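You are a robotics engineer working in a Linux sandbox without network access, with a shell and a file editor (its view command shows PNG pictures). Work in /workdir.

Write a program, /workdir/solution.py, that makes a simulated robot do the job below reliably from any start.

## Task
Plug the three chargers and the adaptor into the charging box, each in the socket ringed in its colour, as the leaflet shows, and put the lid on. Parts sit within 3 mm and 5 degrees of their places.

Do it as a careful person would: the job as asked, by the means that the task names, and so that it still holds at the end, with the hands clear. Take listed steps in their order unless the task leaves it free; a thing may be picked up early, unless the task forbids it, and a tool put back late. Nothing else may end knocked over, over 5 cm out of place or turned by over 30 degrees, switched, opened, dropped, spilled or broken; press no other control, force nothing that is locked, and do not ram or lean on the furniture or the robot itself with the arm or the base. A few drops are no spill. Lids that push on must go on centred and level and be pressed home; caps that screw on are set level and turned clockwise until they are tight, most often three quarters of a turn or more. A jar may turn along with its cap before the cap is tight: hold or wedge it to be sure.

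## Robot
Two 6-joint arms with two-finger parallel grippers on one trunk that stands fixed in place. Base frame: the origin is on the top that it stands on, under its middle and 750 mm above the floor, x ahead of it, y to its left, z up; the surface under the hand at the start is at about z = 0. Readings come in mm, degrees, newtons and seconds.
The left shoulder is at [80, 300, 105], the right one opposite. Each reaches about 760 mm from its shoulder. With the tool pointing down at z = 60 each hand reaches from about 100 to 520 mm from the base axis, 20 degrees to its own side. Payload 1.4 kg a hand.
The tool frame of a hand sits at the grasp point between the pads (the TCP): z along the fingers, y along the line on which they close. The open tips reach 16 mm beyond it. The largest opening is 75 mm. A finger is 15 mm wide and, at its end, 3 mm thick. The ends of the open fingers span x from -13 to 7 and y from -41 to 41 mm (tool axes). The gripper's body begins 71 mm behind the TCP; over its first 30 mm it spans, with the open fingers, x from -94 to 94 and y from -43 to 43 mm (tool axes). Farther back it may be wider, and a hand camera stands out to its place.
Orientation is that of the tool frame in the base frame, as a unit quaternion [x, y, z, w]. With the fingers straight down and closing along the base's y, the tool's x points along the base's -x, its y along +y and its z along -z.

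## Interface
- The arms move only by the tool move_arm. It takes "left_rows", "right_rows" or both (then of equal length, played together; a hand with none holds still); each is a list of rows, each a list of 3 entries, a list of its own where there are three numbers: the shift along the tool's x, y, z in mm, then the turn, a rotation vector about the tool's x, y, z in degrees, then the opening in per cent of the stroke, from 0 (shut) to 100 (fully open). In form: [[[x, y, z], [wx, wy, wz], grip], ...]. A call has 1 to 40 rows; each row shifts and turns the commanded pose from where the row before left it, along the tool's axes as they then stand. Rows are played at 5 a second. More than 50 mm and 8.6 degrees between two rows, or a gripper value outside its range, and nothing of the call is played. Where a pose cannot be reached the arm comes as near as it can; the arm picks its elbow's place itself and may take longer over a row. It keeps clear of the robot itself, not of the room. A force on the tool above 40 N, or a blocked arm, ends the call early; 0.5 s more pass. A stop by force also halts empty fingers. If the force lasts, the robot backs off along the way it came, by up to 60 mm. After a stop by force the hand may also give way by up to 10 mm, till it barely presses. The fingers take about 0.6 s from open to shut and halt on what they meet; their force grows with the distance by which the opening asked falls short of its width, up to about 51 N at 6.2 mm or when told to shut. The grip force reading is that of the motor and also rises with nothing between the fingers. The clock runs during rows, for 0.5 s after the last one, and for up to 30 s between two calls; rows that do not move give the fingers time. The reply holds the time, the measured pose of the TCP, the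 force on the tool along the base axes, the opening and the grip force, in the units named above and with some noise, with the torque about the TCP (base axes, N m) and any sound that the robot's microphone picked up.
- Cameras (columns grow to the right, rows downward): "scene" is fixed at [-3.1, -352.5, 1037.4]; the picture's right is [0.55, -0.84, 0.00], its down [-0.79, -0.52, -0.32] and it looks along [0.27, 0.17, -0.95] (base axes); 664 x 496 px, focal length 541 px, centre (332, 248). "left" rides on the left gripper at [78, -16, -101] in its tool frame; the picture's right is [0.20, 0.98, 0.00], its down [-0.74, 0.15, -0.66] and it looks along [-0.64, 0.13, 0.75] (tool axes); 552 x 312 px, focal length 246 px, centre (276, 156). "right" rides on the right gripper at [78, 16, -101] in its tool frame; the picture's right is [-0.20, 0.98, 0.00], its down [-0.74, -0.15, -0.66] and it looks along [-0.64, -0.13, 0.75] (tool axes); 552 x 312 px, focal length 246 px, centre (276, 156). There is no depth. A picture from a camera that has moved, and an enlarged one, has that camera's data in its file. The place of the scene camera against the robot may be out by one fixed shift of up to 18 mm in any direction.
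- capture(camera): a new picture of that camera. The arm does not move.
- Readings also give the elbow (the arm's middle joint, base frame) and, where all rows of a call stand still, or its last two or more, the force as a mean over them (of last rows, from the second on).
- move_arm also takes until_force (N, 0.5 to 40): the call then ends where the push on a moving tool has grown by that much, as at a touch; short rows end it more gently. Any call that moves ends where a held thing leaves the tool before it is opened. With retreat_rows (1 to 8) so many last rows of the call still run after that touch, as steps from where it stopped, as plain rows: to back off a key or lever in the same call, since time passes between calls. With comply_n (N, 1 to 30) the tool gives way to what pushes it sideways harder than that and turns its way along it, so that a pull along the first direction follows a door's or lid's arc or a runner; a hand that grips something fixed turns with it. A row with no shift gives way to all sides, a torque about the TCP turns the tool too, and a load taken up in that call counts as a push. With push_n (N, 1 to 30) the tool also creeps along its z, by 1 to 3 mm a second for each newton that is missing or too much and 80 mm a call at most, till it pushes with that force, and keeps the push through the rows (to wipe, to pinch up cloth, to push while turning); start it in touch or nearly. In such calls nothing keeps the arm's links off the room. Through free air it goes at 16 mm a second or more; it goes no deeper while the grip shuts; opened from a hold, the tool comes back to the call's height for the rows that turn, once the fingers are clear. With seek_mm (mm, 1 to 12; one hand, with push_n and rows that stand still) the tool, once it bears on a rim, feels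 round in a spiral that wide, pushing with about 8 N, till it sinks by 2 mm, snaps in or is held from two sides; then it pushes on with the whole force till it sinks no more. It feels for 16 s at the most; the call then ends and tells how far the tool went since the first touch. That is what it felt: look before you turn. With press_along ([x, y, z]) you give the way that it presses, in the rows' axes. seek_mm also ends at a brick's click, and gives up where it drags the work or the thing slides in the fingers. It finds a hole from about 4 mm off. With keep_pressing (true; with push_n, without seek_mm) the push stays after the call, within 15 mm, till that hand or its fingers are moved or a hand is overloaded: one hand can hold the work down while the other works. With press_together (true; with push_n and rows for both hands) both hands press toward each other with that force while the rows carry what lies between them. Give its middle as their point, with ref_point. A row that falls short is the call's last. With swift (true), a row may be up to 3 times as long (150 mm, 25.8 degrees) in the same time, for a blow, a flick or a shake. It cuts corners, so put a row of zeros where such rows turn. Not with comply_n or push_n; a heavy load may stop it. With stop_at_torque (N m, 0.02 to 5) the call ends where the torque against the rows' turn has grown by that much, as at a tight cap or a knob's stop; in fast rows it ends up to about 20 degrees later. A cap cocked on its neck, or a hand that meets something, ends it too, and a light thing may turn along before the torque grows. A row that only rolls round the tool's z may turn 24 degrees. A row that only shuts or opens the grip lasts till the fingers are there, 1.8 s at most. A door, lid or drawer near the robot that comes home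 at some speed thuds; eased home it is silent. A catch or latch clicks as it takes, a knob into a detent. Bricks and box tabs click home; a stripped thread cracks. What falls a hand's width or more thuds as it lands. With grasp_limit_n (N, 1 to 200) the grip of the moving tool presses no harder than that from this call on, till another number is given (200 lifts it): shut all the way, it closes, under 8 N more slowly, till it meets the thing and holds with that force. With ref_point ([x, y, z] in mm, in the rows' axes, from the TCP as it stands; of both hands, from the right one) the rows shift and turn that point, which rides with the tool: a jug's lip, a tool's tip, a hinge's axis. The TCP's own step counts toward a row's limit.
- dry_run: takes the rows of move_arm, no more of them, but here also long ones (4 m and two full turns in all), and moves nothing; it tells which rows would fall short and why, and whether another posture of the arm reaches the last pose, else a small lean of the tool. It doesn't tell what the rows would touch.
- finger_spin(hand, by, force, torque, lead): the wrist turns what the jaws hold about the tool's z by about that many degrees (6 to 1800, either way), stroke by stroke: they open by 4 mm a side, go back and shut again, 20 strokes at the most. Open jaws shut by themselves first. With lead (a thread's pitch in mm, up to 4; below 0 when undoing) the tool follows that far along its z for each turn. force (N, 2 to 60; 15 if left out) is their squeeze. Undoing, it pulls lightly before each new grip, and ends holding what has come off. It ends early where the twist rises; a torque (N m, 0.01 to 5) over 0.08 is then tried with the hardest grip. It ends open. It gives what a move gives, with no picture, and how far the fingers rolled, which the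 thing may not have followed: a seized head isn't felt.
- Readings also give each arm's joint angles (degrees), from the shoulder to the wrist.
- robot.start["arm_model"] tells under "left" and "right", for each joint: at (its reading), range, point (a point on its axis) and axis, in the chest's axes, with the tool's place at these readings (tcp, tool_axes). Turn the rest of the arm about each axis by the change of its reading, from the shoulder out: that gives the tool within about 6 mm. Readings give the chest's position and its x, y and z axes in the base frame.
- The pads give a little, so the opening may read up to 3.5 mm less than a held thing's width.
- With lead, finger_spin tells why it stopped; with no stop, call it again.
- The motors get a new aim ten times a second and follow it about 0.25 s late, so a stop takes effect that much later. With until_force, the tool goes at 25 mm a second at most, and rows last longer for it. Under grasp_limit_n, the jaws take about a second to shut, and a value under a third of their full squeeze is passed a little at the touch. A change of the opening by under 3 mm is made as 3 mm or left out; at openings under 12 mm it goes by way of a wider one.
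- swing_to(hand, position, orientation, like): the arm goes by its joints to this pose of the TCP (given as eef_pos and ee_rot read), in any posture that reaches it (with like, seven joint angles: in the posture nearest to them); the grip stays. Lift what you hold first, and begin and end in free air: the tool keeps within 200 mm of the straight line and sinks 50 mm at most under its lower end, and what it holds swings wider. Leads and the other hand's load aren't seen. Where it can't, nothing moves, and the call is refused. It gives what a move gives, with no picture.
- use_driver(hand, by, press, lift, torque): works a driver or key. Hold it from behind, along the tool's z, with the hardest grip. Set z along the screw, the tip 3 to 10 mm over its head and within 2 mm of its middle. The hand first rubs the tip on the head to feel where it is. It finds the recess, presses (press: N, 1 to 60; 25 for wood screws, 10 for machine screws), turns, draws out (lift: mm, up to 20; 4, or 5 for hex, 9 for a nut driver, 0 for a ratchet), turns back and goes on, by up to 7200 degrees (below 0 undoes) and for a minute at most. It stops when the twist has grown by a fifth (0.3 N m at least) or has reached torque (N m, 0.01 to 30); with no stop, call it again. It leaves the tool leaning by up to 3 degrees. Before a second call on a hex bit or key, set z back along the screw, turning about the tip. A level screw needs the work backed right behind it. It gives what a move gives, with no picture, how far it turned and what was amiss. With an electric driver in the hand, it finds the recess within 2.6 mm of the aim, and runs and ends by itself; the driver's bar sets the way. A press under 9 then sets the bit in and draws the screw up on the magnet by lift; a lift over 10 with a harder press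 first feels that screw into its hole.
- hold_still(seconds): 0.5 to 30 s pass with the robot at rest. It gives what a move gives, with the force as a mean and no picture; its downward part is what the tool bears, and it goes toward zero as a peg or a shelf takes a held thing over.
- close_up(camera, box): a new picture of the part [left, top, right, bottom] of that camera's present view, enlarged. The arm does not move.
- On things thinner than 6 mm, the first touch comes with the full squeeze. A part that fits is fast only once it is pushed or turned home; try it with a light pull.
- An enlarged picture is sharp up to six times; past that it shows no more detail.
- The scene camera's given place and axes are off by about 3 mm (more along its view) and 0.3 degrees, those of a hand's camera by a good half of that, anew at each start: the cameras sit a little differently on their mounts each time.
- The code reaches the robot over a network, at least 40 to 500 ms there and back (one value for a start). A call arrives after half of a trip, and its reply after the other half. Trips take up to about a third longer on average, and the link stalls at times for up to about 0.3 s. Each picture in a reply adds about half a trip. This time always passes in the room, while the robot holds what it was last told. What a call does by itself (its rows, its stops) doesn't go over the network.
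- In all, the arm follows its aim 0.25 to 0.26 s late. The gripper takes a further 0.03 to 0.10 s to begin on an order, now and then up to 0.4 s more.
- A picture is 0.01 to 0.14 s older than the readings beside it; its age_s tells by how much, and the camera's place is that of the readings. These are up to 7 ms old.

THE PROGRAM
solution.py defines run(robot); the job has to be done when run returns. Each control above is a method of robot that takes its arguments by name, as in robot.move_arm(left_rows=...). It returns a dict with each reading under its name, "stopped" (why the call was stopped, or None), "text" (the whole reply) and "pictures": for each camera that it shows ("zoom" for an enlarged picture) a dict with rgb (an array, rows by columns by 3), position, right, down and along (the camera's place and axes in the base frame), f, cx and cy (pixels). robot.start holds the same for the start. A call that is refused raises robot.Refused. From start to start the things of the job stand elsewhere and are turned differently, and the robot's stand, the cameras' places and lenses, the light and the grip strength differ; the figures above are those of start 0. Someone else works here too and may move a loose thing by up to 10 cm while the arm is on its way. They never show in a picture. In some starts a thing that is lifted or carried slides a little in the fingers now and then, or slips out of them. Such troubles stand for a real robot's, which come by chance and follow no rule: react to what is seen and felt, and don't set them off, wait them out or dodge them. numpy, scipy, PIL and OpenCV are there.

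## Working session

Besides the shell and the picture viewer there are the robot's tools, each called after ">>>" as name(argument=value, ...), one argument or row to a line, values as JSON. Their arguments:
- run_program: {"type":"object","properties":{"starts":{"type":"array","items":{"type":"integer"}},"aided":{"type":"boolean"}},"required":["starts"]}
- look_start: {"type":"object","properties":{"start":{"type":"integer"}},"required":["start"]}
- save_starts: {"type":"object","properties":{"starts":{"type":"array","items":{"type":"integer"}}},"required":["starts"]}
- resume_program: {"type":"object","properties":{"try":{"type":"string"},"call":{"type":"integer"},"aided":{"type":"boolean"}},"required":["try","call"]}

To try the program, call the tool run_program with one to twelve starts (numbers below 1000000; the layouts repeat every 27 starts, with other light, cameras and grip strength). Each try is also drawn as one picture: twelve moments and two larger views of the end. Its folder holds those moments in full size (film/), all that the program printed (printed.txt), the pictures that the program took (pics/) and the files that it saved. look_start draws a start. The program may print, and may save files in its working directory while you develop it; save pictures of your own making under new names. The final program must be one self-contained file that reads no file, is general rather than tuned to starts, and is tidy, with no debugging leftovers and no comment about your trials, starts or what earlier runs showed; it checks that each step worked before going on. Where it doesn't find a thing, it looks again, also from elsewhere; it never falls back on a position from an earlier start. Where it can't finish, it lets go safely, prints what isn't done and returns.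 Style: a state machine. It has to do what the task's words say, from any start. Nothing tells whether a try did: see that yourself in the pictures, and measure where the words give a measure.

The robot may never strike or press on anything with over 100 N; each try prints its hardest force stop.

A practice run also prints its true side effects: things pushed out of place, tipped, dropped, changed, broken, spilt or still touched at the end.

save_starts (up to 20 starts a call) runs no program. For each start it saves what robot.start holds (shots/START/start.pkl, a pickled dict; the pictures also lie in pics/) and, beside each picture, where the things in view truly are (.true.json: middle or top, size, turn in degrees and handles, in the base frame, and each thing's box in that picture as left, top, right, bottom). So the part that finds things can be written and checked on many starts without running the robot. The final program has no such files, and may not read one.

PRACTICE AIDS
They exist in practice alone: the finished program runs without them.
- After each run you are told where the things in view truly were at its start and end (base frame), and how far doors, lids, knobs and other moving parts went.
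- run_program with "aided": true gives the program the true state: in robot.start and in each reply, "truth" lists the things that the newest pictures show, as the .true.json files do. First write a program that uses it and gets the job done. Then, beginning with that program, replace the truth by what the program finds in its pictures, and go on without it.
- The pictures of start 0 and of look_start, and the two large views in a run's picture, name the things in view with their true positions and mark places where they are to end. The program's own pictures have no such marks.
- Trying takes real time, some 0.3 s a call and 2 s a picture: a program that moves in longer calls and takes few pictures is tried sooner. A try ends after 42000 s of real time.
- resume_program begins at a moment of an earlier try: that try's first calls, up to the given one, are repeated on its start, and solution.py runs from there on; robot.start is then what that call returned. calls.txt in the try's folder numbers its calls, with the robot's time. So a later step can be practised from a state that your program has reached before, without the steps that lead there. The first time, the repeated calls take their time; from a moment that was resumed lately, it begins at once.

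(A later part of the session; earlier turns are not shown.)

```bash
cd /workdir; cat src/00*.py src/10_geometry.py src/30_kinematics.py src/35_things.py 2>/dev/null; ls src dev
```

```text
"""Plug three chargers and an adaptor into the charging box and put the lid on.

A lying plug cannot be pushed into a socket with the grasp that lifts it, so it
is stood in the slot of the charger holder and taken again from above.  The
joint readings are too coarse for the pin holes: every grasp and insertion is
aimed by fitting the things' edges in the hand camera's pictures.

Lengths are in mm, poses are 4 x 4 matrices in the base frame.
"""
import itertools
import math

import cv2
import numpy as np
from scipy import ndimage
from scipy.optimize import least_squares
from scipy.spatial import ConvexHull
from scipy.spatial.transform import Rotation


class Setback(Exception):
    """A step did not work out; the state machine decides what comes next."""


# ---------------------------------------------------------------- geometry

def pose(rotation=None, position=(0, 0, 0)):
    out = np.eye(4)
    if rotation is not None:
        out[:3, :3] = rotation
    out[:3, 3] = position
    return out


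def shift(x=0.0, y=0.0, z=0.0):
    return pose(None, (x, y, z))


def spin(axis, radians):
    """Turns about coordinate axis 0, 1 or 2, for one angle or an array of them."""
    radians = np.asarray(radians, float)
    out = np.tile(np.eye(4), radians.shape + (1, 1))
    i, j = (axis + 1) % 3, (axis + 2) % 3
    out[..., i, i] = out[..., j, j] = np.cos(radians)
    out[..., j, i] = np.sin(radians)
    out[..., i, j] = -np.sin(radians)
    return out


def turn(axis, degrees):
    return spin("xyz".index(axis), np.radians(degrees))


def inverse(a):
    return np.linalg.inv(a)


def carry(a, points):
    """Points (n, 3) moved by one pose or by a stack of poses."""
    moved = np.asarray(points, float) @ np.swapaxes(a[..., :3, :3], -1, -2)
    return moved + (a[:3, 3] if a.ndim == 2 else a[..., None, :3, 3])


def unit(v):
    v = np.asarray(v, float)
    return v / np.maximum(np.linalg.norm(v, axis=-1, keepdims=True), 1e-9)


def nudged(a, step):
    """The pose shifted by step[:3] and turned about its origin by step[3:]."""
    return pose(cv2.Rodrigues(np.asarray(step[3:], float))[0] @ a[:3, :3], a[:3, 3] + step[:3])


def offset(a, b):
    """The step for which nudged(a, step) is b."""
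    return np.r_[b[:3, 3] - a[:3, 3], Rotation.from_matrix(b[:3, :3] @ a[:3, :3].T).as_rotvec()]


def gap(a, b):
    """Distance and angle (degrees) between two poses."""
    step = offset(a, b)
    return np.linalg.norm(step[:3]), math.degrees(np.linalg.norm(step[3:]))


def heading(a):
    return math.degrees(math.atan2(a[1, 0], a[0, 0]))


def standing(x, y, yaw=0.0, z=0.0):
    return shift(x, y, z) @ turn("z", yaw)


def covered(planes, eye, points, skin):
    """Which points a convex body (rows of normal and offset, shrunk by skin) hides from the eye."""
    rate = (points - eye) @ planes[:, :3].T
    at = -(planes[:, :3] @ eye + planes[:, 3] + skin) / np.where(np.abs(rate) < 1e-9, 1e-9, rate)
    enter, leave = np.where(rate < 0, at, -np.inf).max(1), np.where(rate >= 0, at, np.inf).min(1)
    return (enter < leave) & (enter < 1) & (leave > 0)


class Block:
    """A cuboid with rounded edges; paint names its colour."""

    def __init__(self, low, high, radius=0.0, paint=None, frame=None):
        low, high = np.array(low, float), np.array(high, float)
        self.half = (high - low) / 2
        self.radius, self.paint = radius, paint
        self.frame = (np.eye(4) if frame is None else frame) @ pose(None, (low + high) / 2)

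    def at(self, frame):
        return Block(-self.half, self.half, self.radius, self.paint, frame @ self.frame)

    def corners(self):
        return carry(self.frame, self.half * list(itertools.product((-1, 1), repeat=3)))

    def distance(self, points):
        over = np.abs((points - self.frame[:3, 3]) @ self.frame[:3, :3]) - self.half + self.radius
        return np.linalg.norm(np.maximum(over, 0), axis=-1) + np.minimum(over.max(-1), 0) - self.radius

    def hides(self, eye, points, skin):
        normals = np.vstack([self.frame[:3, :3].T, -self.frame[:3, :3].T])
        planes = np.c_[normals, -normals @ self.frame[:3, 3] - np.tile(self.half, 2)]
        return covered(planes, eye, points, skin)

    def edges(self, eye, spacing):
        """Rows of point, direction, outward normal and weight along the edges that face the eye."""
        eye, core = carry(inverse(self.frame), eye), self.half - self.radius
        rows = [np.empty((0, 10))]
        for axis, a, b in itertools.product(range(3), (-1, 1), (-1, 1)):
            pair, signs = [(axis + 1) % 3, (axis + 2) % 3], np.array([a, b])
            ray = signs * core[pair] - eye[pair]
            facing = signs * ray < 0
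            length = core[axis] - 0.7
            if length < 1 or not facing.any() or (facing.all() and not core[pair].any()):
                continue
            outward = unit(signs if facing.all() else (-ray[1], ray[0]))
            outward = outward * np.sign(outward @ signs)
            edge = np.zeros((int(math.sqrt(60 * length) / spacing) + 2, 10))
            edge[:, axis], edge[:, 3 + axis] = np.linspace(-length, length, len(edge)), 1
            edge[:, pair], edge[:, 6 + np.array(pair)] = signs * core[pair] + self.radius * outward, outward
            edge[:, 9] = 0.4 if facing.all() else 1.0
            rows.append(edge)
        rows, axes = np.vstack(rows), self.frame[:3, :3].T
        return np.c_[carry(self.frame, rows[:, :3]), rows[:, 3:6] @ axes, rows[:, 6:9] @ axes, rows[:, 9]]

    def patches(self, eye, spacing):
        """Points spread over the faces that look toward the eye."""
        eye, inner = carry(inverse(self.frame), eye), np.maximum(self.half - 3, 0)
        points = [np.empty((0, 3))]
        for axis in np.flatnonzero(np.abs(eye) - self.half > 0.25 * np.linalg.norm(eye)):
            ticks = [np.linspace(-h, h, int(2 * h / spacing) + 2) for h in inner]
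            ticks[axis] = [math.copysign(self.half[axis], eye[axis])]
            points.append(list(itertools.product(*ticks)))
        return carry(self.frame, np.vstack(points))


class Post(Block):
    """An upright cylinder."""

    def __init__(self, foot, radius, height):
        super().__init__((-radius, -radius, 0), (radius, radius, height), frame=foot)

    def distance(self, points):
        local = points - self.frame[:3, 3]
        over = np.stack([np.hypot(local[..., 0], local[..., 1]), np.abs(local[..., 2])], -1) - self.half[1:]
        return np.linalg.norm(np.maximum(over, 0), axis=-1) + np.minimum(over.max(-1), 0)


# ---------------------------------------------------------------- an arm's shape

BASES = {"left": np.array([60.0, 300.0, 0.0]), "right": np.array([60.0, -300.0, 0.0])}
SHOULDER, UPPER_ARM, FOREARM, WRIST = (20.0, 105.0), 264.0, (245.0, 60.0), 74.0
FLANGE = turn("y", 90) @ shift(44.0, 0, 166.3)
JOINT_LIMITS = np.radians([[-140, 140], [-80, 110], [-66, 85], [-88, 88], [-72, 72], [-118, 118]])
STIFFNESS = np.array([80, 80, 80, 10, 10, 10]) * 1e3  # of the joints, N mm a radian
STROKE = 75.0
FINGER_BACK = ([-75, -56, -50, -32, 16], [-96, -96, -75, -48, -6])  # tool z, x of the slanted edge
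FINGER_THICKNESS = ([-75, -52, -12, 16], [21, 21, 7, 3])
FINGER_FRONT, FINGER_TIP = 7.0, 16.0


def camera_mount(side):
    s = 1 if side == "right" else -1
    axes = [[-0.203 * s, 0.9792, 0], [-0.7385, -0.153 * s, -0.6567], [-0.643, -0.1333 * s, 0.7542]]
    return pose(Rotation.from_matrix(np.array(axes).T).as_matrix(), (77.8, 16.05 * s, -101.35))


def link_frames(q):
    """Frames of upper arm, forearm, wrist and tool over the arm's base, for joints (..., 6)."""
    q = np.moveaxis(np.asarray(q, float), -1, 0)
    upper = spin(2, q[0]) @ shift(SHOULDER[0], 0, SHOULDER[1]) @ spin(1, q[1])
    fore = upper @ shift(z=UPPER_ARM) @ spin(1, q[2])
    wrist = fore @ shift(FOREARM[0], 0, FOREARM[1]) @ spin(1, q[3])
    return upper, fore, wrist, wrist @ shift(WRIST) @ spin(2, q[4]) @ spin(0, q[5]) @ FLANGE


def solve_joints(tool):
    """Joints for tool poses (..., 4, 4) over the arm's base; NaN beyond its length."""
    hub = tool @ inverse(FLANGE)
    yaw = np.arctan2(hub[..., 1, 3], hub[..., 0, 3])
    hub = spin(2, -yaw) @ hub
    pitch = np.arctan2(-hub[..., 2, 0], hub[..., 0, 0])
    out = hub[..., 0, 3] - SHOULDER[0] - WRIST * np.cos(pitch)
    up = hub[..., 2, 3] - SHOULDER[1] + WRIST * np.sin(pitch)
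    span = np.hypot(out, up)
    cosine = (UPPER_ARM ** 2 + span ** 2 - math.hypot(*FOREARM) ** 2) / (2 * UPPER_ARM * span)
    lean = np.arctan2(out, up) - np.arccos(np.where(np.abs(cosine) <= 1, cosine, np.nan))
    slope = np.arctan2(UPPER_ARM * np.cos(lean) - up, out - UPPER_ARM * np.sin(lean))
    slope = slope + math.atan2(FOREARM[1], FOREARM[0])
    return np.stack([yaw, lean, slope - lean, pitch - slope,
                     np.arcsin(np.clip(hub[..., 1, 0], -1, 1)),
                     np.arctan2(-hub[..., 1, 2], hub[..., 1, 1])], -1)


def joint_margin(q):
    """Degrees to the nearest joint limit; negative where the joints cannot be had."""
    margin = np.minimum(q - JOINT_LIMITS[:, 0], JOINT_LIMITS[:, 1] - q).min(-1)
    return np.degrees(np.nan_to_num(margin, nan=-1.0))


def push_lead(q, point):
    """How far joints (..., 6) must be led for each newton that a point of the tool bears straight down.

    The joints are springs of unlike stiffness: a command that merely lies deeper would tip the tool.
    """
    nearby = np.asarray(q)[..., None, :] + 1e-4 * np.vstack([np.zeros(6), np.eye(6)])
    heights = link_frames(nearby)[3][..., 2, :] @ np.r_[point, 1]
    return (heights[..., :1] - heights[..., 1:]) / 1e-4 / STIFFNESS


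def in_rows(corners):
    """A path of joint readings cut into rows, with a short rest at each corner."""
    rows = []
    for a, b in zip(corners[:-1], corners[1:]):
        tools = link_frames(np.linspace(a, b, 9))[3]
        distance, angle = np.max([gap(s, t) for s, t in zip(tools[:-1], tools[1:])], 0) * 8
        count = math.ceil(max(distance / 35, angle / 7.5, 1e-6))
        rows += list(np.linspace(a, b, count + 1)[1:]) + [b] * (count > 1)
    return np.array(rows + [corners[-1]])


def hand_balls(side, opening):
    """Balls (x, y, z, radius) that fill the hand, swollen by the doubt about its turn."""
    balls = []
    for z in (14, 9, 3, -4, -12, -21, -31, -42, -54, -64):
        radius = np.interp(z, *FINGER_THICKNESS) / 2
        low, high = np.interp(z, *FINGER_BACK) + radius, FINGER_FRONT - radius
        for x in np.linspace(low, high, int((high - low) / (3 + radius)) + 2):
            balls += [(x, s * (opening / 2 + radius), z, radius) for s in (-1, 1)]
    balls += [(x, y, -80, 17) for x in np.linspace(-82, -7, 4) for y in (-30, -10, 10, 30)]
    balls += [(-44, 0, -110, 31), (-44, 0, -140, 31), (-44, 0, -170, 36), (-83, 0, -185, 38),
              (-86, 0, -104, 16)]
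    lens = np.array([88, 18 if side == "right" else -18, -112])
    balls += [(*((1 - t) * np.array([-15, 0, -126]) + t * lens), 7) for t in np.linspace(0.15, 0.8, 6)]
    balls = np.array(balls + [(*lens, 17)], float)
    balls[:, 3] += 0.025 * np.linalg.norm(balls[:, :3], axis=1)
    return balls


LINK_BALLS = (np.array([(0, 0, z, 42) for z in np.linspace(40, UPPER_ARM, 6)]),
              np.array([(x, 0, FOREARM[1], 38) for x in np.linspace(45, FOREARM[0], 6)]),
              np.array([(40, 0, 20, 42)]))


def finger_outlines(opening, margin=1.5):
    """Corner points of convex pieces that cover the fingers and the palm in a picture."""
    pieces = []
    for s in (-1, 1):
        for levels in ((FINGER_TIP + margin, -12), (-12, -32, -52, -75)):
            pieces.append(np.array([
                (x, s * (opening / 2 + y), z) for z in levels
                for x in (FINGER_FRONT + margin, np.interp(z, *FINGER_BACK) - margin)
                for y in (-margin, np.interp(z, *FINGER_THICKNESS) + margin)]))
    return pieces + [Block((-96, -60, -75), (FINGER_FRONT, 60, -62)).corners()]


# ---------------------------------------------------------------- the things

PIN_LENGTH, PIN_SPACING, PIN_RADIUS = 19.0, 19.0, 2.0
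BOX_HEIGHT, STRIP_TOP, RAIL_TOP = 82.0, 34.5, 27.0
RING_RADII, HOLE_RADIUS = (16.2, 21.0), 3.0
LID_LIP, LID_TOP, HANDLE_TOP, HANDLE_WIDTH = 6.0, 10.0, 35.0, 12.0
SOCKETS = {"blue": 88.0, "black": 36.0, "pink": -16.0, "grey": -68.0}  # in the leaflet's order


class Thing:
    """A rigid thing made of blocks; pose is None until it has been seen.

    Its marks are flat rings: (middle, inner radius, outer radius, paint).
    """

    def __init__(self, name, blocks, spacing, marks=()):
        self.name, self.blocks, self.spacing, self.marks = name, blocks, spacing, marks
        self.pose, self.last_pose, self.middle = None, None, np.zeros(3)
        self.not_at = []  # places where something else was taken for it

    def centre(self):
        return carry(self.pose, self.middle)

    def corners(self, at=None):
        return np.vstack([block.corners() for block in self.solids(at)])

    def solids(self, at=None):
        return [block.at(self.pose if at is None else at) for block in self.blocks]

    def surface(self, spacing=9.0):
        """Points along the blocks' edges, to test the thing when it is carried."""
        points = []
        for block in self.blocks:
            ticks = [np.linspace(-h, h, max(2, int(2 * h / spacing) + 1)) for h in block.half]
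            grid = np.array(list(itertools.product(*ticks)))
            points.append(carry(block.frame, grid[(np.abs(grid) >= block.half - 1e-6).sum(1) >= 2]))
        return np.vstack(points)


class Plug(Thing):
    """Origin between the pins' roots, x along the pair of pins, pins along -z."""

    def __init__(self, name, width, depth, height, overhang=0.0):
        size, middle = np.array([width, depth, height]), np.array([-overhang, 0, height / 2])
        pins = [Block((x - PIN_RADIUS, -PIN_RADIUS, -PIN_LENGTH), (x + PIN_RADIUS, PIN_RADIUS, 0), PIN_RADIUS)
                for x in (-PIN_SPACING / 2, PIN_SPACING / 2)]
        super().__init__(name, [Block(middle - size / 2, middle + size / 2, 2.5, name)] + pins, 2.0)
        self.size, self.middle, self.symmetric = size, middle, overhang == 0
        self.end_for_end = shift(-2 * overhang) @ turn("z", 180)  # leaves its body as it is
        self.trust = 0.0  # in which end has the pins

    def resting(self, face, x, y, yaw, floor=0.0):
        """Its pose with a face of LIES on a level floor and its body's middle over x, y."""
        turned = turn("z", yaw) @ LIES[face]
        height = floor + np.abs(turned[2, :3]) @ self.size / 2
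        return shift(x, y, height) @ turned @ pose(None, -self.middle)

    def face(self):
        return max(LIES, key=lambda name: LIES[name][2, :3] @ self.pose[2, :3])


LIES = {"back": turn("x", 90), "front": turn("x", -90), "left": turn("y", -90),
        "right": turn("y", 90), "top": turn("x", 180), "bottom": np.eye(4)}


def make_plugs():
    return [Plug("blue", 34, 26, 34), Plug("black", 40, 34, 42),
            Plug("pink", 36, 28, 38), Plug("grey", 66, 40, 36, overhang=16.0)]


def make_box():
    """Origin under its middle, y along the row of sockets toward the blue one."""
    walls = [Block((x, -130, 0), (x + 3, 130, BOX_HEIGHT), 0.5) for x in (-55, 52)]
    walls += [Block((-52, y, 0), (52, y + 3, BOX_HEIGHT), 0.5) for y in (-130, 127)]
    marks = [((0, y, STRIP_TOP), *RING_RADII, name) for name, y in SOCKETS.items()]
    marks += [((0, y + s * PIN_SPACING / 2, STRIP_TOP), 0, HOLE_RADIUS, None)
              for y in SOCKETS.values() for s in (-1, 1)]
    return Thing("box", walls + [Block((-25.5, -102, 0), (25.5, 118, STRIP_TOP), 1.0, "white")], 4.5, marks)


def make_holder():
    """Origin under its middle, x along the slot."""
    rails = [Block((-140, y, 4), (140, y + 20, RAIL_TOP), 0.5, "brown") for y in (-24.25, 4.25)]
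    return Thing("holder", rails + [Block((-140, -30, 0), (140, 30, 4), 0.5)], 3.5)


def make_lid():
    """Origin under its middle, x along its length."""
    return Thing("lid", [
        Block((-131, -56, LID_LIP), (131, 56, LID_TOP), 0.5, "pale"),
        Block((-45, -HANDLE_WIDTH / 2, LID_TOP), (45, HANDLE_WIDTH / 2, HANDLE_TOP), 2.0, "brown")], 3.0)


def make_feet():
    """The plates that the arms stand on."""
    return Thing("feet", [Block((x - 36, y - 100, 0), (x + 36, y + 100, 4), 0.5) for x, y, _ in BASES.values()], 3.0)


dev:
around.sh
boxfit.py
cal4.pkl
calfit.py
col.py
colstat.py
ed.py
exp1.py
exp2.py
exp3.py
exp4.py
extra.py
fake.py
heldset.py
heldtest.py
kin.py
log.sh
mont.py
plantest.py
pushes.py
refit.py
resume.sh
showlog.py
snap.py
sol.py
stiff.py
summ.py
t1.py
t2.py
t3.py
t4.py
tail.py
truth.py
vis.py
vt.py
why.py

src:
10_geometry.py
30_kinematics.py
35_things.py
40_arm.py
50_vision.py
55_eyes.py
60_planning.py
70_job.py
```

```bash
cd /workdir; cat src/40_arm.py src/50_vision.py
```

```text
# ---------------------------------------------------------------- moving an arm

class Arm:
    """One arm: its calibrated kinematics, what it holds, and its moves."""

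    # Doubt about the joints' zeros, the base's place and lean, and the camera's place.
    DOUBT = np.r_[np.radians([2.0] * 6), 10, 10, 4, np.radians([0.4, 0.4, 0.05]), 1.2, 1.2, 1.2]

    def __init__(self, link, side):
        self.link, self.side = link, side
        self.errors, self.sightings = np.zeros(len(self.DOUBT)), []
        self.opening = STROKE
        self.held = None
        self.in_hand = None
        self.home = self.upright(50 if side == "left" else -20)
        self.aimed = self.joints()  # the command, as joint readings

    @staticmethod
    def upright(yaw):
        """Joint readings with the hand drawn in, high over the table."""
        return np.radians([yaw, -10, 8, 85, 0, 0])

    def reading(self, name):
        return self.link.readings[f"{self.side}_{name}"]

    def width(self):
        return float(self.reading("width"))

    def joints(self):
        read = pose(Rotation.from_quat(self.reading("ee_rot")).as_matrix(), self.reading("eef_pos"))
        return solve_joints(pose(None, -BASES[self.side]) @ read)

    def base(self, errors=None):
        return nudged(pose(None, BASES[self.side]), (self.errors if errors is None else errors)[6:12])

    def mount(self, errors=None):
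        return pose(None, (self.errors if errors is None else errors)[12:]) @ camera_mount(self.side)

    def tool(self, q=None, errors=None):
        """Where the tool truly is at these joint readings."""
        errors = self.errors if errors is None else errors
        return self.base(errors) @ link_frames((self.joints() if q is None else q) + errors[:6])[3]

    def solve(self, tool):
        return solve_joints(inverse(self.base()) @ tool) - self.errors[:6]

    def forget(self):
        self.errors, self.sightings = np.zeros(len(self.DOUBT)), []

    def calibrate(self, camera):
        """Refit the arm's errors, given where its camera truly is now."""
        self.sightings.append((self.joints(), camera))
        q = np.array([joints for joints, _ in self.sightings])
        seen = np.array([where for _, where in self.sightings])

        def misfit(scaled):
            errors = scaled * self.DOUBT
            tools, true = self.tool(q, errors), seen @ inverse(self.mount(errors))
            turns = Rotation.from_matrix(true[:, :3, :3] @ np.swapaxes(tools[:, :3, :3], 1, 2))
            misses = np.c_[(true - tools)[:, :3, 3] / 1.0, np.degrees(turns.as_rotvec()) / 0.3]
            return np.r_[(misses / (1 + misses ** 2 / 9) ** 0.25).ravel(), scaled]

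        self.errors = least_squares(misfit, self.errors / self.DOUBT).x * self.DOUBT

    def balls(self, q, opening):
        """Centres (n, m, 3) and radii (m) of the balls of hand and links; the links come last."""
        *links, tool = [self.base() @ frame for frame in link_frames(np.atleast_2d(q) + self.errors[:6])]
        parts = [(tool, hand_balls(self.side, opening))] + list(zip(links[::-1], LINK_BALLS[::-1]))
        return (np.concatenate([carry(frame, balls[:, :3]) for frame, balls in parts], 1),
                np.concatenate([balls[:, 3] for _, balls in parts]))

    def grip_value(self):
        return float(np.clip(100 * self.opening / STROKE, 0, 100))

    def rows(self, path):
        """A path of joint readings as steps of the tool from the present command."""
        tools = link_frames(np.vstack([self.aimed, path]))[3]
        steps = inverse(tools[:-1]) @ tools[1:]
        turns = np.degrees(Rotation.from_matrix(steps[:, :3, :3]).as_rotvec())
        return [[step[:3, 3].round(3).tolist(), twist.round(3).tolist(), self.grip_value()]
                for step, twist in zip(steps, turns)]

    def play(self, path, **options):
        """Command a path of joint readings, one row each; returns why it stopped early, or None."""
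        rows = self.rows(path)
        for first in range(0, len(rows), 40):
            stopped = self.link.move(self.side, rows[first:first + 40], **options)
            self.aimed = self.joints() if stopped else path[:first + 40][-1]
            if stopped:
                return stopped
        return None

    def go(self, path):
        """Move through free air along a path that begins where the arm is."""
        stopped = self.play(np.vstack([in_rows([self.aimed, self.joints()])[:-1], path]))
        self.aimed = self.joints()
        if stopped:
            raise Setback(f"the {self.side} arm was stopped on its way: {stopped}")

    def set_opening(self, opening):
        self.opening = min(opening, STROKE)
        self.play([self.aimed] * 3)

    def line(self, goal, pace=20.0, **options):
        """Move the command straight on by as much as the tool lacks of a pose, by pace mm a row."""
        distance, angle = gap(self.tool(), goal)
        count = math.ceil(max(distance / pace, angle / 6, 1))
        start, step = self.tool(self.aimed), offset(self.tool(), goal)
        path = self.solve(np.array([nudged(start, step * k / count) for k in range(1, count + 1)]))
        if joint_margin(path[-1]) < -4 or np.isnan(path).any():
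            raise Setback(f"the {self.side} arm cannot reach its aim")
        stopped = self.play(np.vstack([path, path[-1]]), **options)
        if gap(self.tool(self.aimed), self.tool())[0] > 16 and np.linalg.norm(self.reading("wrist_force")) < 4:
            self.aimed = self.joints()  # the robot has cut the command short
        return stopped

    def settle(self, goal, within=1.0, tries=4, pace=20.0):
        """Move to a pose and make up for the joints' friction, which is worst in height."""
        for _ in range(tries):
            miss = offset(self.tool(), goal)
            if np.linalg.norm(miss * (1, 1, 0.4, 40, 40, 60)) < within:
                break
            stopped = self.line(goal, pace)
            if stopped:
                raise Setback(f"the {self.side} arm was stopped: {stopped}")
        if gap(self.tool(), goal)[0] > 9:
            raise Setback(f"the {self.side} arm stays short of its aim")

    def headroom(self, tool, most):
        """How far, up to `most`, the joints let the tool rise straight from a pose."""
        heights = np.linspace(most, min(most, 30), 10)
        fine = joint_margin(self.solve(np.array([shift(z=height) @ tool for height in heights]))) > 0.5
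        return heights[fine.argmax() if fine.any() else -1]

    def steer(self, q, rows):
        """Move the command evenly to joint readings, whether or not the tool can follow."""
        rows = max(rows, len(in_rows([self.aimed, q])))
        return self.play(np.vstack([np.linspace(self.aimed, q, rows + 1)[1:], q, q]))

    def relax(self):
        """Take back what was commanded beyond where the tool has got to."""
        self.steer(self.joints(), 2)

    def push(self):
        """The force with which the tool bears down."""
        return float(self.reading("wrist_force")[2])


class Link:
    """The calls to the robot, its newest readings, and what it has heard."""

    def __init__(self, robot):
        self.robot, self.sounds = robot, ""
        self.readings = {name: value for name, value in robot.start.items() if name != "pictures"}

    def move(self, side, rows, **options):
        try:
            reply = self.robot.move_arm(**{f"{side}_rows": rows}, **options)
        except self.robot.Refused as refusal:
            raise Setback(f"a move was refused: {refusal}") from None
        self.readings.update(reply)
        self.sounds += "".join(line for line in reply["text"].splitlines() if line.startswith("heard"))
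        return reply["stopped"]

    def in_reach(self, side, rows):
        """Whether the robot would get to the last of these rows."""
        try:
            return f" {len(rows)} (row" not in self.robot.dry_run(**{f"{side}_rows": rows})["text"]
        except self.robot.Refused:
            return True

    def picture(self, camera, box=None):
        if box is None:
            return self.robot.capture(camera=camera)["pictures"][camera]
        return self.robot.close_up(camera=camera, box=box)["pictures"]["zoom"]


# ---------------------------------------------------------------- pictures

# Colours against the table's wood, in logarithms: the range of brightness,
# then the middle and the width of red-green and of yellow-blue.
PAINTS = {
    "wood": ((-0.9, 0.7), (0.0, 0.06), (0.02, 0.11)),
    "blue": ((-1.1, 0.4), (-0.45, 0.15), (-0.95, 0.28)),
    "black": ((-3.0, -0.2), (-0.11, 0.08), (-0.36, 0.15)),
    "pink": ((-0.5, 0.7), (0.23, 0.10), (-0.28, 0.13)),
    "grey": ((-0.9, 0.0), (-0.14, 0.05), (-0.42, 0.11)),
    "brown": ((-1.3, 0.0), (0.21, 0.09), (0.15, 0.22)),
    "pale": ((-0.2, 0.7), (-0.06, 0.05), (-0.19, 0.08)),
    "white": ((0.3, 1.2), (-0.11, 0.05), (-0.35, 0.09)),
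    "plain": ((-0.5, 0.9), (-0.10, 0.06), (-0.35, 0.11)),
}
BINS = 8  # directions of edges


def tones(rgb):
    red, green, blue = np.moveaxis(np.log(rgb + np.float32(8)), -1, 0)
    return np.stack([(red + green + blue) / 3, red - green, (red + green) / 2 - blue], -1)


def wood_tone(rgb):
    """The table's colour in a camera's picture."""
    light, red, yellow = (all_tones := tones(rgb[::3, ::3].reshape(-1, 3))).T
    wooden = (yellow > 0.25) & (yellow < 0.9) & (red > 0) & (red < 0.3) & (light > 4.2)
    return np.median(all_tones[wooden], 0) if wooden.mean() > 0.03 else np.array([4.95, 0.12, 0.38])


def contrast(change):
    """The size of a change of colour, in which hue counts for more than shade."""
    red, green, blue = np.moveaxis(change, -1, 0)
    return np.sqrt(((red + green + blue) / 3) ** 2 + 4 * (red - green) ** 2 + ((red + green) - 2 * blue) ** 2 / 2)


class View:
    """A picture and its camera's pose; fingers and balls are parts of the robot that may be in it."""

    def __init__(self, picture, camera, wood, fingers=(), balls=()):
        self.rgb = cv2.GaussianBlur(picture["rgb"].astype(np.float32), (0, 0), 0.7)
        self.f, self.centre = picture["f"], np.array([picture["cx"], picture["cy"]]) - 0.5
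        self.size = np.array(self.rgb.shape[1::-1])
        self.pose, self.eye, self.fingers, self.maps = camera, camera[:3, 3], fingers, {}
        self.clear = np.ones(self.rgb.shape[:2], np.float32)
        for piece in fingers:
            cv2.fillConvexPoly(self.clear, cv2.convexHull(self.project(piece).round().astype(np.int32)), 0.0)
        for *centre, radius in balls:
            if (depth := self.depth(centre)) > 2 * radius:
                cv2.circle(self.clear, self.project(centre).astype(int).tolist(), int(self.f * radius / depth), 0.0, -1)
        light, red, yellow = (tones(self.rgb[::4, ::4]) - wood).reshape(-1, 3).T
        wooden = (np.abs(red) < 0.06) & (np.abs(yellow) < 0.09)
        exposure = np.median(light[wooden]).clip(-0.35, 0.35) if wooden.mean() > 0.15 else 0
        self.wood = (wood + (exposure, 0, 0)).astype(np.float32)

    def depth(self, points):
        return (points - self.eye) @ self.pose[:3, 2]

    def project(self, points):
        local = (points - self.eye) @ self.pose[:3, :3]
        return self.centre + self.f * local[..., :2] / np.maximum(local[..., 2:], 1.0)

    def inside(self, pixels, border=2):
        return ((pixels >= border) & (pixels <= self.size - 1 - border)).all(-1)

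    def sample(self, image, pixels):
        """The image's values at a two-dimensional array of pixels; 0 outside."""
        return cv2.remap(image, pixels.astype(np.float32), None, cv2.INTER_LINEAR)

    def shows(self, points):
        """Which of a two-dimensional array of points lie in the picture, clear of the robot."""
        return (self.sample(self.clear, self.project(points)) > 0.9) & (self.depth(points) > 20)

    def likeness(self, paint):
        """How like a paint each pixel is, from 0 to 1."""
        if paint not in self.maps:
            light, red, yellow = np.moveaxis(tones(self.rgb) - self.wood, -1, 0)
            (darkest, lightest), reds, yellows = PAINTS[paint]
            if self.fingers:  # a hand shades what its camera sees, and sees the lamp's gleam on it
                darkest, lightest = darkest - 0.8, lightest + 0.55
            hue = ((red - reds[0]) / reds[1]) ** 2 + ((yellow - yellows[0]) / yellows[1]) ** 2
            murk = 1 + 1.6 * np.maximum(-1.1 - light, 0)  # hue tells little in the dark
            misfit = ((light - light.clip(darkest, lightest)) / 0.15) ** 2 + hue / murk ** 2
            self.maps[paint] = 1 / (1 + (misfit / 4) ** 2)
        return self.maps[paint]

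    def edge_map(self, spread):
        """For each direction, how strong an edge lies within about `spread` pixels, from 0 to 1."""
        if spread == 0 and 0 not in self.maps:
            light = cv2.GaussianBlur(self.rgb.mean(2), (0, 0), 3) + 40
            dx, dy = (cv2.Sobel(self.rgb, -1, *order, scale=1 / 4) for order in ((1, 0), (0, 1)))
            across = np.array([cv2.GaussianBlur(contrast(dx * math.cos(a) + dy * math.sin(a)) / light, (0, 0), 0.7)
                               for a in np.arange(BINS) * math.pi / BINS])
            strength = np.maximum(across - np.roll(across, BINS // 2, 0), 0) ** 2
            self.maps[0] = strength / (strength + max(0.05, 2 * np.median(across)) ** 2)
        elif spread not in self.maps:
            disc = cv2.getStructuringElement(cv2.MORPH_ELLIPSE, (spread // 2 * 2 + 1,) * 2)
            self.maps[spread] = np.array([cv2.GaussianBlur(cv2.dilate(layer, disc), (0, 0), spread / 1.5)
                                          for layer in self.edge_map(0)])
        return self.maps[spread]


class Doubt:
    """How a pose may be off: by shifts (mm) along and turns (degrees) about a frame's axes."""

    def __init__(self, frame, shifts, turns):
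        self.parts = [(frame, np.r_[np.broadcast_to(shifts, 3), np.radians(np.broadcast_to(turns, 3))])]

    def also(self, frame, shifts, turns):
        self.parts += Doubt(frame, shifts, turns).parts
        return self

    def count(self):
        return 6 * len(self.parts)

    def poses(self, start, scores):
        """The poses that lie off the start by these rows of standard scores."""
        for k, (frame, sizes) in enumerate(self.parts):
            steps = scores[:, 6 * k:6 * k + 6] * sizes
            moves = np.tile(np.eye(4), (len(steps), 1, 1))
            moves[:, :3, :3], moves[:, :3, 3] = Rotation.from_rotvec(steps[:, 3:]).as_matrix(), steps[:, :3]
            start = frame @ moves @ inverse(frame) @ start
        return start


class Sketch:
    """The edges and painted patches of a thing that a view should show, in the thing's frame."""

    def __init__(self, view, thing, where, others, held=False):
        self.view, self.held = view, held
        eye = carry(inverse(where), view.eye)
        spacing = max(2.0, thing.spacing * min(np.linalg.norm(eye) / 400, 1))
        edges = [np.c_[rows, np.tile((0, part), (len(rows), 1))]
                 for part, rows in enumerate(block.edges(eye, spacing) for block in thing.blocks)]
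        patches = [(block.paint, block.patches(eye, 3 * thing.spacing)) for block in thing.blocks if block.paint]
        for middle, inner, outer, paint in thing.marks:
            angles = np.linspace(0, 2 * math.pi, 36 if inner else 12, endpoint=False)
            rays = np.c_[np.cos(angles), np.sin(angles), np.zeros(len(angles))]
            edges += [np.c_[middle + radius * rays, np.cross(rays, (0, 0, 1)), rays, np.tile((1.5, sign, -1), (len(rays), 1))]
                      for radius, sign in ((inner, -1), (outer, 1)) if radius]
            patches += [(paint, middle + (inner + outer) / 2 * rays[::3])] * bool(paint)
        edges = np.vstack(edges)
        self.whole = edges[:, 9].sum()

        def shown(points):
            placed = carry(where, points)
            hidden = np.zeros(len(points), bool)
            for block in thing.blocks:
                hidden |= block.hides(eye, points, 0.1 + 0.42 * block.radius)
            for block in others:
                hidden |= block.hides(view.eye, placed, 0.1)
            for piece in view.fingers if held else ():
                hidden |= covered(ConvexHull(piece).equations, view.eye, placed, 2.2)
            return ~hidden

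        edges = edges[view.inside(view.project(carry(where, edges[:, :3])), -50)]
        edges = edges[shown(edges[:, :3])]
        self.points, self.directions, self.outward = edges[:, :3], edges[:, 3:6], edges[:, 6:9]
        self.weights, self.signs, self.parts = edges[:, 9:].T  # a sign tells the lighter side
        outline = (self.parts == 0) & (self.weights == 1) & (isinstance(thing, Plug) and not held)
        self.halo = (thing.name, self.points[outline] + 4 * self.outward[outline])
        self.patches = [(paint, points[shown(points)]) for paint, points in patches if len(points)]
        self.place(where)

    def place(self, where):
        """Find the edges' pixels and outward normals in the picture."""
        self.pixels = self.view.project(carry(where, self.points))
        along, out = (self.view.project(carry(where, self.points + step / 10)) - self.pixels
                      for step in (self.directions, self.outward))
        self.normals = unit(along[:, ::-1] * (-1, 1))
        self.normals *= np.where((self.normals * out).sum(1, keepdims=True) < 0, -1, 1)
        self.scales = self.view.f / np.maximum(self.view.depth(carry(where, self.points)), 1.0)  # pixels a mm

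    def look_up(self, points, poses):
        """Rows and columns of the points under each pose, and which of them can be seen."""
        pixels = self.view.project(carry(poses, points))
        columns, rows = np.moveaxis(pixels.round().clip(0, self.view.size - 1).astype(int), -1, 0)
        return rows, columns, self.view.inside(pixels) * (1.0 if self.held else self.view.clear[rows, columns])

    def strength(self, poses, spread, pick):
        """For each pose: the weight of the picked edges that are in sight, and their mean strength."""
        bins = np.round(np.arctan2(*self.normals[pick].T[::-1]) * BINS / math.pi).astype(int) % BINS
        rows, columns, seen = self.look_up(self.points[pick], poses)
        seen = seen * self.weights[pick]
        return seen.sum(1), (self.view.edge_map(spread)[bins, rows, columns] * seen).sum(1) / (seen.sum(1) + 1e-6)

    def likeness(self, poses, patches, unseen=0.0):
        """For each pose: how like their paints the patches in sight are."""
        likes, counts = np.zeros((2, len(poses)))
        for paint, points in patches:
            if len(points):
                rows, columns, seen = self.look_up(points[::1 + len(points) // 40], poses)
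                likes += (self.view.likeness(paint)[rows, columns] * seen).sum(1) / (seen.sum(1) + 1)
                counts += seen.sum(1) / (seen.sum(1) + 1)
        return (likes + 0.01 * unseen) / (counts + 0.01)

    def merit(self, poses, spread, every=1):
        """How well each pose explains the picture: near 0.8 at best, near 0 by chance."""
        weight, strength = self.strength(poses, spread, slice(None, None, every))
        halo = self.likeness(poses, [self.halo]) * (0.25 if self.view.fingers else 0.5)
        colour = 0.5 * (self.likeness(poses, self.patches, 0.5) - 0.5) - halo
        return (every * weight / self.whole) ** 0.35 * (strength - 0.3 + colour)

    def slopes(self, doubt, start, scores):
        """How the edges' pixels move with the doubt's scores: (edges, 2, scores)."""
        poses = doubt.poses(start, np.vstack([scores, scores + 1e-3 * np.eye(len(scores))]))
        pixels = self.view.project(carry(poses, self.points))
        return np.moveaxis(pixels[1:] - pixels[0], 0, -1) / 1e-3

    def search(self, reach):
        """How far along its normal each edge truly lies, in pixels, and how clear it is."""
        view = self.view
        steps = np.arange(-reach - 1, reach + 1.01, 0.25)
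        lines = self.pixels[:, None] + steps[:, None] * self.normals[:, None]
        beside = (self.normals[:, ::-1] * (-1, 1) * np.where(self.signs == 0, 1.3, 0.5)[:, None])[:, None]
        colours = sum(view.sample(view.rgb, lines + k * beside) for k in (-1, 0, 1)) / 3
        lightest = colours.min(2)
        change = np.where(self.signs[:, None] == 0, contrast(colours[:, 6:] - colours[:, :-6]),
                          self.signs[:, None] * (lightest[:, 6:] - lightest[:, :-6]))
        change = change / (colours.mean((1, 2))[:, None] + 40)
        before, middle, after, steps = change[:, :-2], change[:, 1:-1], change[:, 2:], steps[4:-4]
        peaks = np.maximum(middle, 0) * (middle >= before) * (middle > after)
        best = (np.sqrt(peaks) * np.exp(-0.5 * (steps / reach) ** 2)).argmax(1)
        before, middle, after, peaks = (a[np.arange(len(best)), best] for a in (before, middle, after, peaks))
        found = steps[best] + 0.125 * ((before - after) / (before + after - 2 * middle - 1e-9)).clip(-1, 1)
        usable = view.inside(lines[:, [0, -1]]).all(1)
        if not self.held:
            usable &= view.sample(view.clear, lines[:, ::4]).min(1) > 0.5
        return found, usable * peaks ** 2 / (peaks ** 2 + 0.06 ** 2)


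class Fit:
    """A thing's pose that best explains a view, starting from a guess with its doubt."""

    def __init__(self, view, thing, start, doubt, others=(), held=False):
        self.view, self.thing, self.start, self.doubt = view, thing, start, doubt
        self.others, self.held = others, held
        self.scores, self.pose = np.zeros(doubt.count()), start
        self.sketch = self.sketched()
        self.merit = -1.0

    def sketched(self):
        return Sketch(self.view, self.thing, self.pose, self.others, self.held)

    def adopt(self, scores):
        self.scores, self.pose = scores, self.doubt.poses(self.start, scores[None])[0]

    def scatter(self, tries):
        """Search the whole doubt at random, then ever nearer to the best tries."""
        sketch, count = self.sketch, self.doubt.count()
        shown = self.view.inside(sketch.pixels, -20)
        if shown.sum() < 8:
            return self
        slopes = sketch.slopes(self.doubt, self.start, self.scores)[shown].reshape(-1, count)
        stiffness = slopes.T @ slopes / len(slopes)
        spread = 2 ** round(np.clip(math.log2(math.sqrt(np.trace(stiffness)) / 3 + 1e-3), 1, 3))
        chance = np.random.default_rng(0)
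        scores = np.vstack([self.scores, 1.2 * chance.standard_normal((tries, count))])
        for size in (spread, spread, max(2, spread // 2), 2):
            merits = sketch.merit(self.doubt.poses(self.start, scores), size, 1 + len(sketch.points) // 150)
            merits = merits - 0.004 * (scores ** 2).sum(1)
            leaders = scores[np.argsort(-merits)[:2 + tries // 300]]
            narrow = np.linalg.cholesky(np.linalg.inv(4 * np.eye(count) + 6 * stiffness / size ** 2))
            jitter = chance.standard_normal((len(leaders), 60, count)) @ narrow.T
            scores = np.vstack([leaders, (leaders[:, None] + jitter).reshape(-1, count)])
        self.adopt(leaders[0])
        self.merit = merits.max()
        return self

    def polish(self):
        """Draw the model's edges onto the picture's by robust least squares."""
        for round_, reach in enumerate((4, 3, 3, 2, 2, 1.5, 1.5)):
            if round_ in (0, 3):
                self.sketch = self.sketched()
            sketch = self.sketch
            if len(sketch.points) < 8:
                return self
            sketch.place(self.pose)
            found, clear = sketch.search(reach)
            slopes = np.einsum("ni,nik->nk", sketch.normals, sketch.slopes(self.doubt, self.start, self.scores))
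            noise = np.hypot(0.6, 0.4 * sketch.scales)
            step = np.zeros(len(self.scores))
            for _ in range(4):
                misses = found - slopes @ step
                weights = sketch.weights * clear / (1 + (misses / (0.5 * reach)) ** 2) ** 2 / noise ** 2
                step = np.linalg.solve(slopes.T @ (slopes * weights[:, None]) + np.eye(len(step)),
                                       slopes.T @ (weights * found) - self.scores)
            self.adopt(self.scores + step)
        sketch.place(self.pose)
        self.merit = sketch.merit(self.pose[None], 0)[0] - 0.002 * self.scores @ self.scores
        return self

    def edges(self):
        """The weight of the edges in sight, and their strength."""
        return [value[0] for value in self.sketch.strength(self.pose[None], 0, slice(None))]

    def made_out(self):
        """Whether a thing that was expected near here shows, if only in part."""
        weight, strength = self.edges()
        return self.merit > 0.3 or (weight > 25 and strength > 0.7)

    def pins(self):
        """How many edge points of a plug's pins are in sight, and their strength."""
        return [value[0] for value in self.sketch.strength(self.pose[None], 0, self.sketch.parts > 0)]
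```

```bash
cd /workdir; cat src/55_eyes.py
```

```text
# ---------------------------------------------------------------- finding things

CELL = 4.0
GRID = np.stack(np.meshgrid(np.arange(-140, 760, CELL), np.arange(-1000, 900, CELL), [0.0], indexing="ij"), -1)[:, :, 0]


def in_sight(view, height):
    """Which cells of the table a view shows well, at a height over it."""
    points = GRID + (0, 0, height)
    return view.shows(points) & (unit(view.eye - points)[..., 2] > 0.36)


def from_above(view, paint, height):
    """A paint's likeness over the table's cells, as though all lay at one height."""
    return view.sample(view.likeness(paint), view.project(GRID + (0, 0, height)))


class TableMap:
    """Where bare wood has been seen, and where it ends at the leaflet and the wall."""

    LEAFLET_SLOPE = 0.42  # mm that it leans back for each mm of height

    def __init__(self):
        self.bare, self.plain = np.zeros((2,) + GRID.shape[:2], bool)
        self.far, self.side = np.full(GRID.shape[1], GRID[-1, 0, 0]), GRID[0, 0, 1]

    def note(self, view, solids):
        """Add what a view shows; returns the cells that it shows bare."""
        seen = in_sight(view, 0)
        for block in solids:
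            seen[seen] &= ~block.hides(view.eye, GRID[seen], -8.0)
        bare = ndimage.binary_opening(seen & (from_above(view, "wood", 0) > 0.5), iterations=2)
        islands, _ = ndimage.label(bare)
        bare &= np.bincount(islands.ravel())[islands] * CELL ** 2 > 6000
        self.bare |= bare
        self.plain |= seen & (from_above(view, "plain", 0) > 0.5)
        ahead = GRID[:, 0, 0] > 330
        far = self.first_wall(self.plain[ahead], self.bare[ahead], GRID[ahead, 0, 0])
        self.far = ndimage.minimum_filter1d(ndimage.median_filter(far, 25), 13)
        beside = GRID[0, :, 1] < BASES["right"][1] - 120
        along = (GRID[:, 0, 0] > 0) & (GRID[:, 0, 0] < 400)
        plain, bare_ = (cells[along][:, beside].T[::-1] for cells in (self.plain, self.bare))
        self.side = np.percentile(self.first_wall(plain, bare_, GRID[0, beside, 1][::-1]), 70)
        return bare

    @staticmethod
    def first_wall(plain, bare, places):
        """For each column, the first place from which on it is white or grey instead of wood."""
        coming = [ndimage.uniform_filter1d(cells.astype(float), 25, 0, origin=-12) for cells in (plain, bare)]
        wall = plain & ~bare & (coming[0] > 0.25) & (coming[1] < 0.08)
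        return np.where(wall.any(0), places[wall.argmax(0)], places[-1])

    def room(self, points):
        far = np.interp(points[..., 1], GRID[0, :, 1], self.far)
        return np.minimum(0.92 * (far + self.LEAFLET_SLOPE * points[..., 2] - points[..., 0]),
                          points[..., 1] - self.side)

    def is_bare(self, points):
        rows, columns = ((points[:, :2] - GRID[0, 0, :2]) / CELL).round().astype(int).T
        return self.bare[rows.clip(0, len(GRID) - 1), columns.clip(0, GRID.shape[1] - 1)].mean() > 0.9

    def bare_spots(self, radius):
        bare = ndimage.distance_transform_edt(ndimage.binary_closing(self.bare, iterations=2)) * CELL > radius
        return GRID[::5, ::5][bare[::5, ::5], :2]


def likely_spots(view, thing, free, count):
    """Poses from above (x, y, yaw) at which the view's colours best match the thing's."""
    small = isinstance(thing, Plug)
    rest = thing.resting("back", 0, 0, 0) if small else np.eye(4)
    parts = [(block.paint, block.corners().min(0), block.corners().max(0), 1.0)
             for block in thing.solids(rest) if block.paint]
    parts += [(paint, np.subtract(middle, outer), np.add(middle, (outer, outer, 0)), 1.5)
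              for middle, _, outer, paint in thing.marks if paint in ("blue", "pink")]
    reach = int(max(np.abs([low[:2], high[:2]]).max() for _, low, high, _ in parts) / CELL) + 9
    cells = np.moveaxis(np.mgrid[-reach:reach + 1, -reach:reach + 1], 0, -1) * CELL
    yaws = range(0, 180, 45) if small else range(0, 360 if thing.marks else 180, 5)
    matches = np.zeros((len(yaws),) + GRID.shape[:2], np.float32)
    for paint, low, high, weight in parts:
        height = high[2] * (0.7 if small else 1)
        layer = np.where(in_sight(view, height), from_above(view, paint, height), np.float32(0.05))
        for match, yaw in zip(matches, yaws):
            local = cells @ turn("z", yaw)[:2, :2]
            beyond = np.maximum(low[:2] - local, local - high[:2]).max(-1)
            inner, rim = beyond <= 0, np.abs(beyond - (25 if small else 10)) < 6
            match += weight * cv2.filter2D(layer, -1, inner / inner.sum() - rim / rim.sum())
    best = np.where(free, matches.max(0), 0)
    if small:
        wooden = in_sight(view, 0) * np.maximum(from_above(view, "wood", 0), from_above(view, "brown", 0))
        best *= np.minimum(0.3 + 1.5 * cv2.filter2D(wooden, -1, rim / rim.sum()), 1)
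    peaks = np.argwhere((best == ndimage.maximum_filter(best, 11)) & (best > 0.12))
    peaks = sorted(map(tuple, peaks), key=lambda cell: -best[cell])[:count]
    return [(*GRID[cell][:2], yaws[matches[(slice(None),) + cell].argmax()]) for cell in peaks]


class Eyes:
    """The cameras: takes views, and finds the world's things in them."""

    SURE, LIKELY, PLAUSIBLE = 0.55, 0.46, 0.38  # merits of a fit

    def __init__(self, link, world):
        self.link, self.world = link, world
        pictures = link.robot.start["pictures"]
        self.lenses = {name: (p["f"], (p["cx"], p["cy"]), np.array(p["rgb"].shape[1::-1])) for name, p in pictures.items()}
        self.woods = {name: wood_tone(picture["rgb"]) for name, picture in pictures.items()}
        scene = pictures["scene"]
        axes = Rotation.from_matrix(np.c_[scene["right"], scene["down"], scene["along"]])
        self.scene_pose = pose(axes.as_matrix(), scene["position"])

    def register(self):
        """Correct the scene camera's place by where it sees the arms' feet."""
        fit = Fit(self.view("scene"), make_feet(), np.eye(4), Doubt(shift(60), 10, 0.3)).scatter(3000).polish()
        if fit.merit > 0.05:
            self.scene_pose = inverse(fit.pose) @ self.scene_pose

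    def camera_pose(self, camera):
        arm = self.world.arms.get(camera)
        return arm.tool() @ arm.mount() if arm else self.scene_pose

    def view(self, camera, around=None, sharpest=3.0):
        """A new view, enlarged round some points to `sharpest` pixels a mm at the most."""
        where, (f, centre, size), box = self.camera_pose(camera), self.lenses[camera], None
        if around is not None:
            local = carry(inverse(where), around)
            pixels = (f * local[:, :2] / np.maximum(local[:, 2:], 20) + centre).clip(0, size)
            part = max((np.ptp(pixels, axis=0) / size).max(), f / abs(local[:, 2].mean()) / sharpest, 0.18)
            if part < 0.85:
                corner = ((pixels.min(0) + pixels.max(0) - part * size) / 2).clip(0, size - part * size)
                box = np.r_[corner, corner + part * size].round().astype(int).tolist()
        fingers, balls = [], []
        for arm in self.world.arms.values():
            centres, radii = arm.balls(arm.joints(), arm.width())
            balls += [(*BASES[arm.side][:2], z, 45) for z in (30, 90)]
            if arm.side == camera:
                fingers = [carry(arm.tool(), piece) for piece in finger_outlines(arm.width())]
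            else:
                balls += np.c_[centres[0], radii + 6][radii > 4].tolist()
        return View(self.link.picture(camera, box), where, self.woods[camera], fingers, balls)

    def doubt(self, camera, frame, shifts, turns):
        """Doubt about a thing in a frame of its own, with that about the camera's pose."""
        doubt = Doubt(frame, shifts, turns)
        if camera not in self.world.arms:
            return doubt.also(frame, (3, 3, 7), 0.4)
        arm = self.world.arms[camera]
        looseness = (10.0, 6.0, 3.5, 2.5, 1.8, 1.4, 1.0)[min(len(arm.sightings), 6)]
        return doubt.also(arm.tool(), 1.3 * looseness, 0.35 * looseness)

    def others(self, thing):
        """The blocks that may hide a thing."""
        blocks = [block for other in self.world.things([thing]) for block in other.solids()]
        for arm in self.world.arms.values():
            if arm.held not in (None, thing):
                blocks += arm.held.solids(arm.tool() @ arm.in_hand)
        return blocks

    def grounded(self, fit):
        """A fit's pose, slid along the line of sight till the thing rests on what lies under it."""
        thing, where, eye = fit.thing, fit.pose, fit.view.eye
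        if isinstance(thing, Plug):
            seen, lowest = carry(where, thing.middle), thing.solids(where)[0].corners()[:, 2].min()
            floors = [0.0, STRIP_TOP if self.world.over_box(seen) else RAIL_TOP if where[2, 2] > 0.9 else 0.0]
            rise = min((floor - lowest for floor in floors), key=abs)
        else:
            seen, rise = where[:3, 3] + (0, 0, 20), -where[2, 3]
            where = standing(*where[:2, 3], heading(where), where[2, 3])
        return pose(None, (seen - eye) * rise / (seen[2] - eye[2])) @ where

    def fit(self, camera, view, thing, start, shifts, turns):
        """An unrefined fit, doubtful about level axes through the thing's middle."""
        middle = carry(start, thing.middle)
        frame = standing(*middle[:2], heading(start), middle[2])
        return Fit(view, thing, start, self.doubt(camera, frame, shifts, turns), self.others(thing))

    def plug_guesses(self, view, plug, point, faces):
        """Resting poses of a plug whose middle lies on the ray through a point."""
        ray, holder = point - view.eye, self.world.holder

        def on_ray(height):
            return view.eye + ray * (height - view.eye[2]) / ray[2]

        floors = [0.0] + [STRIP_TOP] * self.world.over_box(on_ray(50))
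        guesses = []
        for face, floor in itertools.product(faces, floors):
            spot = on_ray(carry(plug.resting(face, 0, 0, 0, floor), plug.middle)[2])
            guesses += [plug.resting(face, *spot[:2], yaw, floor) for yaw in range(0, 360, 15)]
        if holder.pose is not None:
            x, y, _ = carry(inverse(holder.pose), on_ray(RAIL_TOP + plug.middle[2]))
            if abs(y) < 25 and abs(x) < 150:
                guesses += [holder.pose @ plug.resting("bottom", x, 0, yaw, RAIL_TOP)
                            for yaw in ((0,) if plug.symmetric else (0, 180))]
        return guesses

    @staticmethod
    def want_of_proof(fit):
        """The merit that a plug's fit loses where too little is seen to tell it from a plain block."""
        count, strength = fit.pins()
        hidden = max(0.0, 0.45 - fit.edges()[0] / fit.sketch.whole)
        if count > 8:
            return hidden + 0.4 * max(0.0, 0.6 - strength)
        return hidden + (0.0 if fit.pose[2, 2] > 0.9 else 0.08)

    def identify(self, camera, plug, point, odd_poses=False):
        """The best fit of a plug near a point, whichever way it lies."""
        view = self.view(camera, Block(point - 48, point + 48).corners(), 2.4)
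        rounds = [("back",) if plug.symmetric else ("back", "front")] + [("left", "right", "top")] * odd_poses
        best = None
        for faces in rounds:
            fits = [self.fit(camera, view, plug, guess, (5, 5, 0.3), (0.5, 0.5, 6)).scatter(150)
                    for guess in self.plug_guesses(view, plug, point, faces)]
            fits = sorted(fits, key=lambda fit: -fit.merit)[:8]
            fits = [self.fit(camera, view, plug, fit.pose, (2, 2, 0.3), (0.5, 0.5, 3)).polish() for fit in fits]
            for fit in sorted(fits, key=lambda fit: -fit.merit)[:3]:
                leaning = self.fit(camera, view, plug, fit.pose, 3, (7, 7, 4)).scatter(900).polish()
                leaning.merit -= 0.05 if self.world.room_for(plug, leaning.pose) < 8 else 0.15
                fits.append(leaning)
            for fit in fits:
                fit.merit -= self.want_of_proof(fit)
            best = max(fits + [best] * bool(best), key=lambda fit: fit.merit)
            if best.merit > self.SURE:
                break
        return best

    def locate(self, camera, thing, guess, shifts, turns):
        """The fit of a big thing near a guess."""
        around = thing.corners(guess)
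        view = self.view(camera, np.vstack([around + shifts * 3, around - shifts * 3]))
        return self.fit(camera, view, thing, guess, (shifts, shifts, 0.1), (0.1, 0.1, turns)).scatter(3000).polish()

    def search(self, camera, view, thing, odd_poses=False):
        """The best fit of a thing anywhere in a view, or None."""
        best = None
        free = self.world.table.room(GRID) > 5
        taken = [other.solids()[0] for other in self.world.things([thing]) if isinstance(other, Plug)]
        for block in taken + FIXTURES[:-1]:
            free &= block.distance(GRID + (0, 0, 20)) > 5
        for place in thing.not_at:
            free &= np.linalg.norm(GRID[..., :2] - place[:2], axis=-1) > 35
        for x, y, yaw in likely_spots(view, thing, free, 6 if isinstance(thing, Plug) else 3):
            if isinstance(thing, Plug):
                fit = self.identify(camera, thing, np.array([x, y, 0.7 * thing.size[1]]), odd_poses)
            else:
                fit = self.locate(camera, thing, standing(x, y, yaw), 9, 2.5)
            if fit.merit > (best.merit if best else self.PLAUSIBLE):
                best = fit
            if fit.merit > self.SURE:
                break
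        return best

    def track(self, camera, thing, shifts, turns, near=None):
        """The fit of a thing that should be where it was, in a view of it or of the part near a point."""
        around = thing.corners() if near is None else Block(near - 70, near + 70).corners()
        view = self.view(camera, np.vstack([around + 12, around - 12]))
        return self.fit(camera, view, thing, thing.pose, shifts, turns).scatter(900).polish()

    def held(self, arm, view, shifts, turns):
        """The fit of what an arm holds; the fingers leave it free only in their own plane."""
        doubt = Doubt(arm.tool() @ shift(z=8), (shifts, 0.7, shifts), (0.8, turns, 0.8))
        return Fit(view, arm.held, arm.tool() @ arm.in_hand, doubt, self.others(arm.held), True).scatter(900).polish()

    @staticmethod
    def sign_of_pins(fit):
        """Above 0 where a held plug's pins are at the end that its fit has them, below 0 where they are not."""
        other = Fit(fit.view, fit.thing, fit.pose @ fit.thing.end_for_end, fit.doubt, fit.others, True)
        return sum(sign * (strength - 0.4) for sign, (count, strength) in ((1, fit.pins()), (-1, other.pins()))
                   if count > 12)
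```

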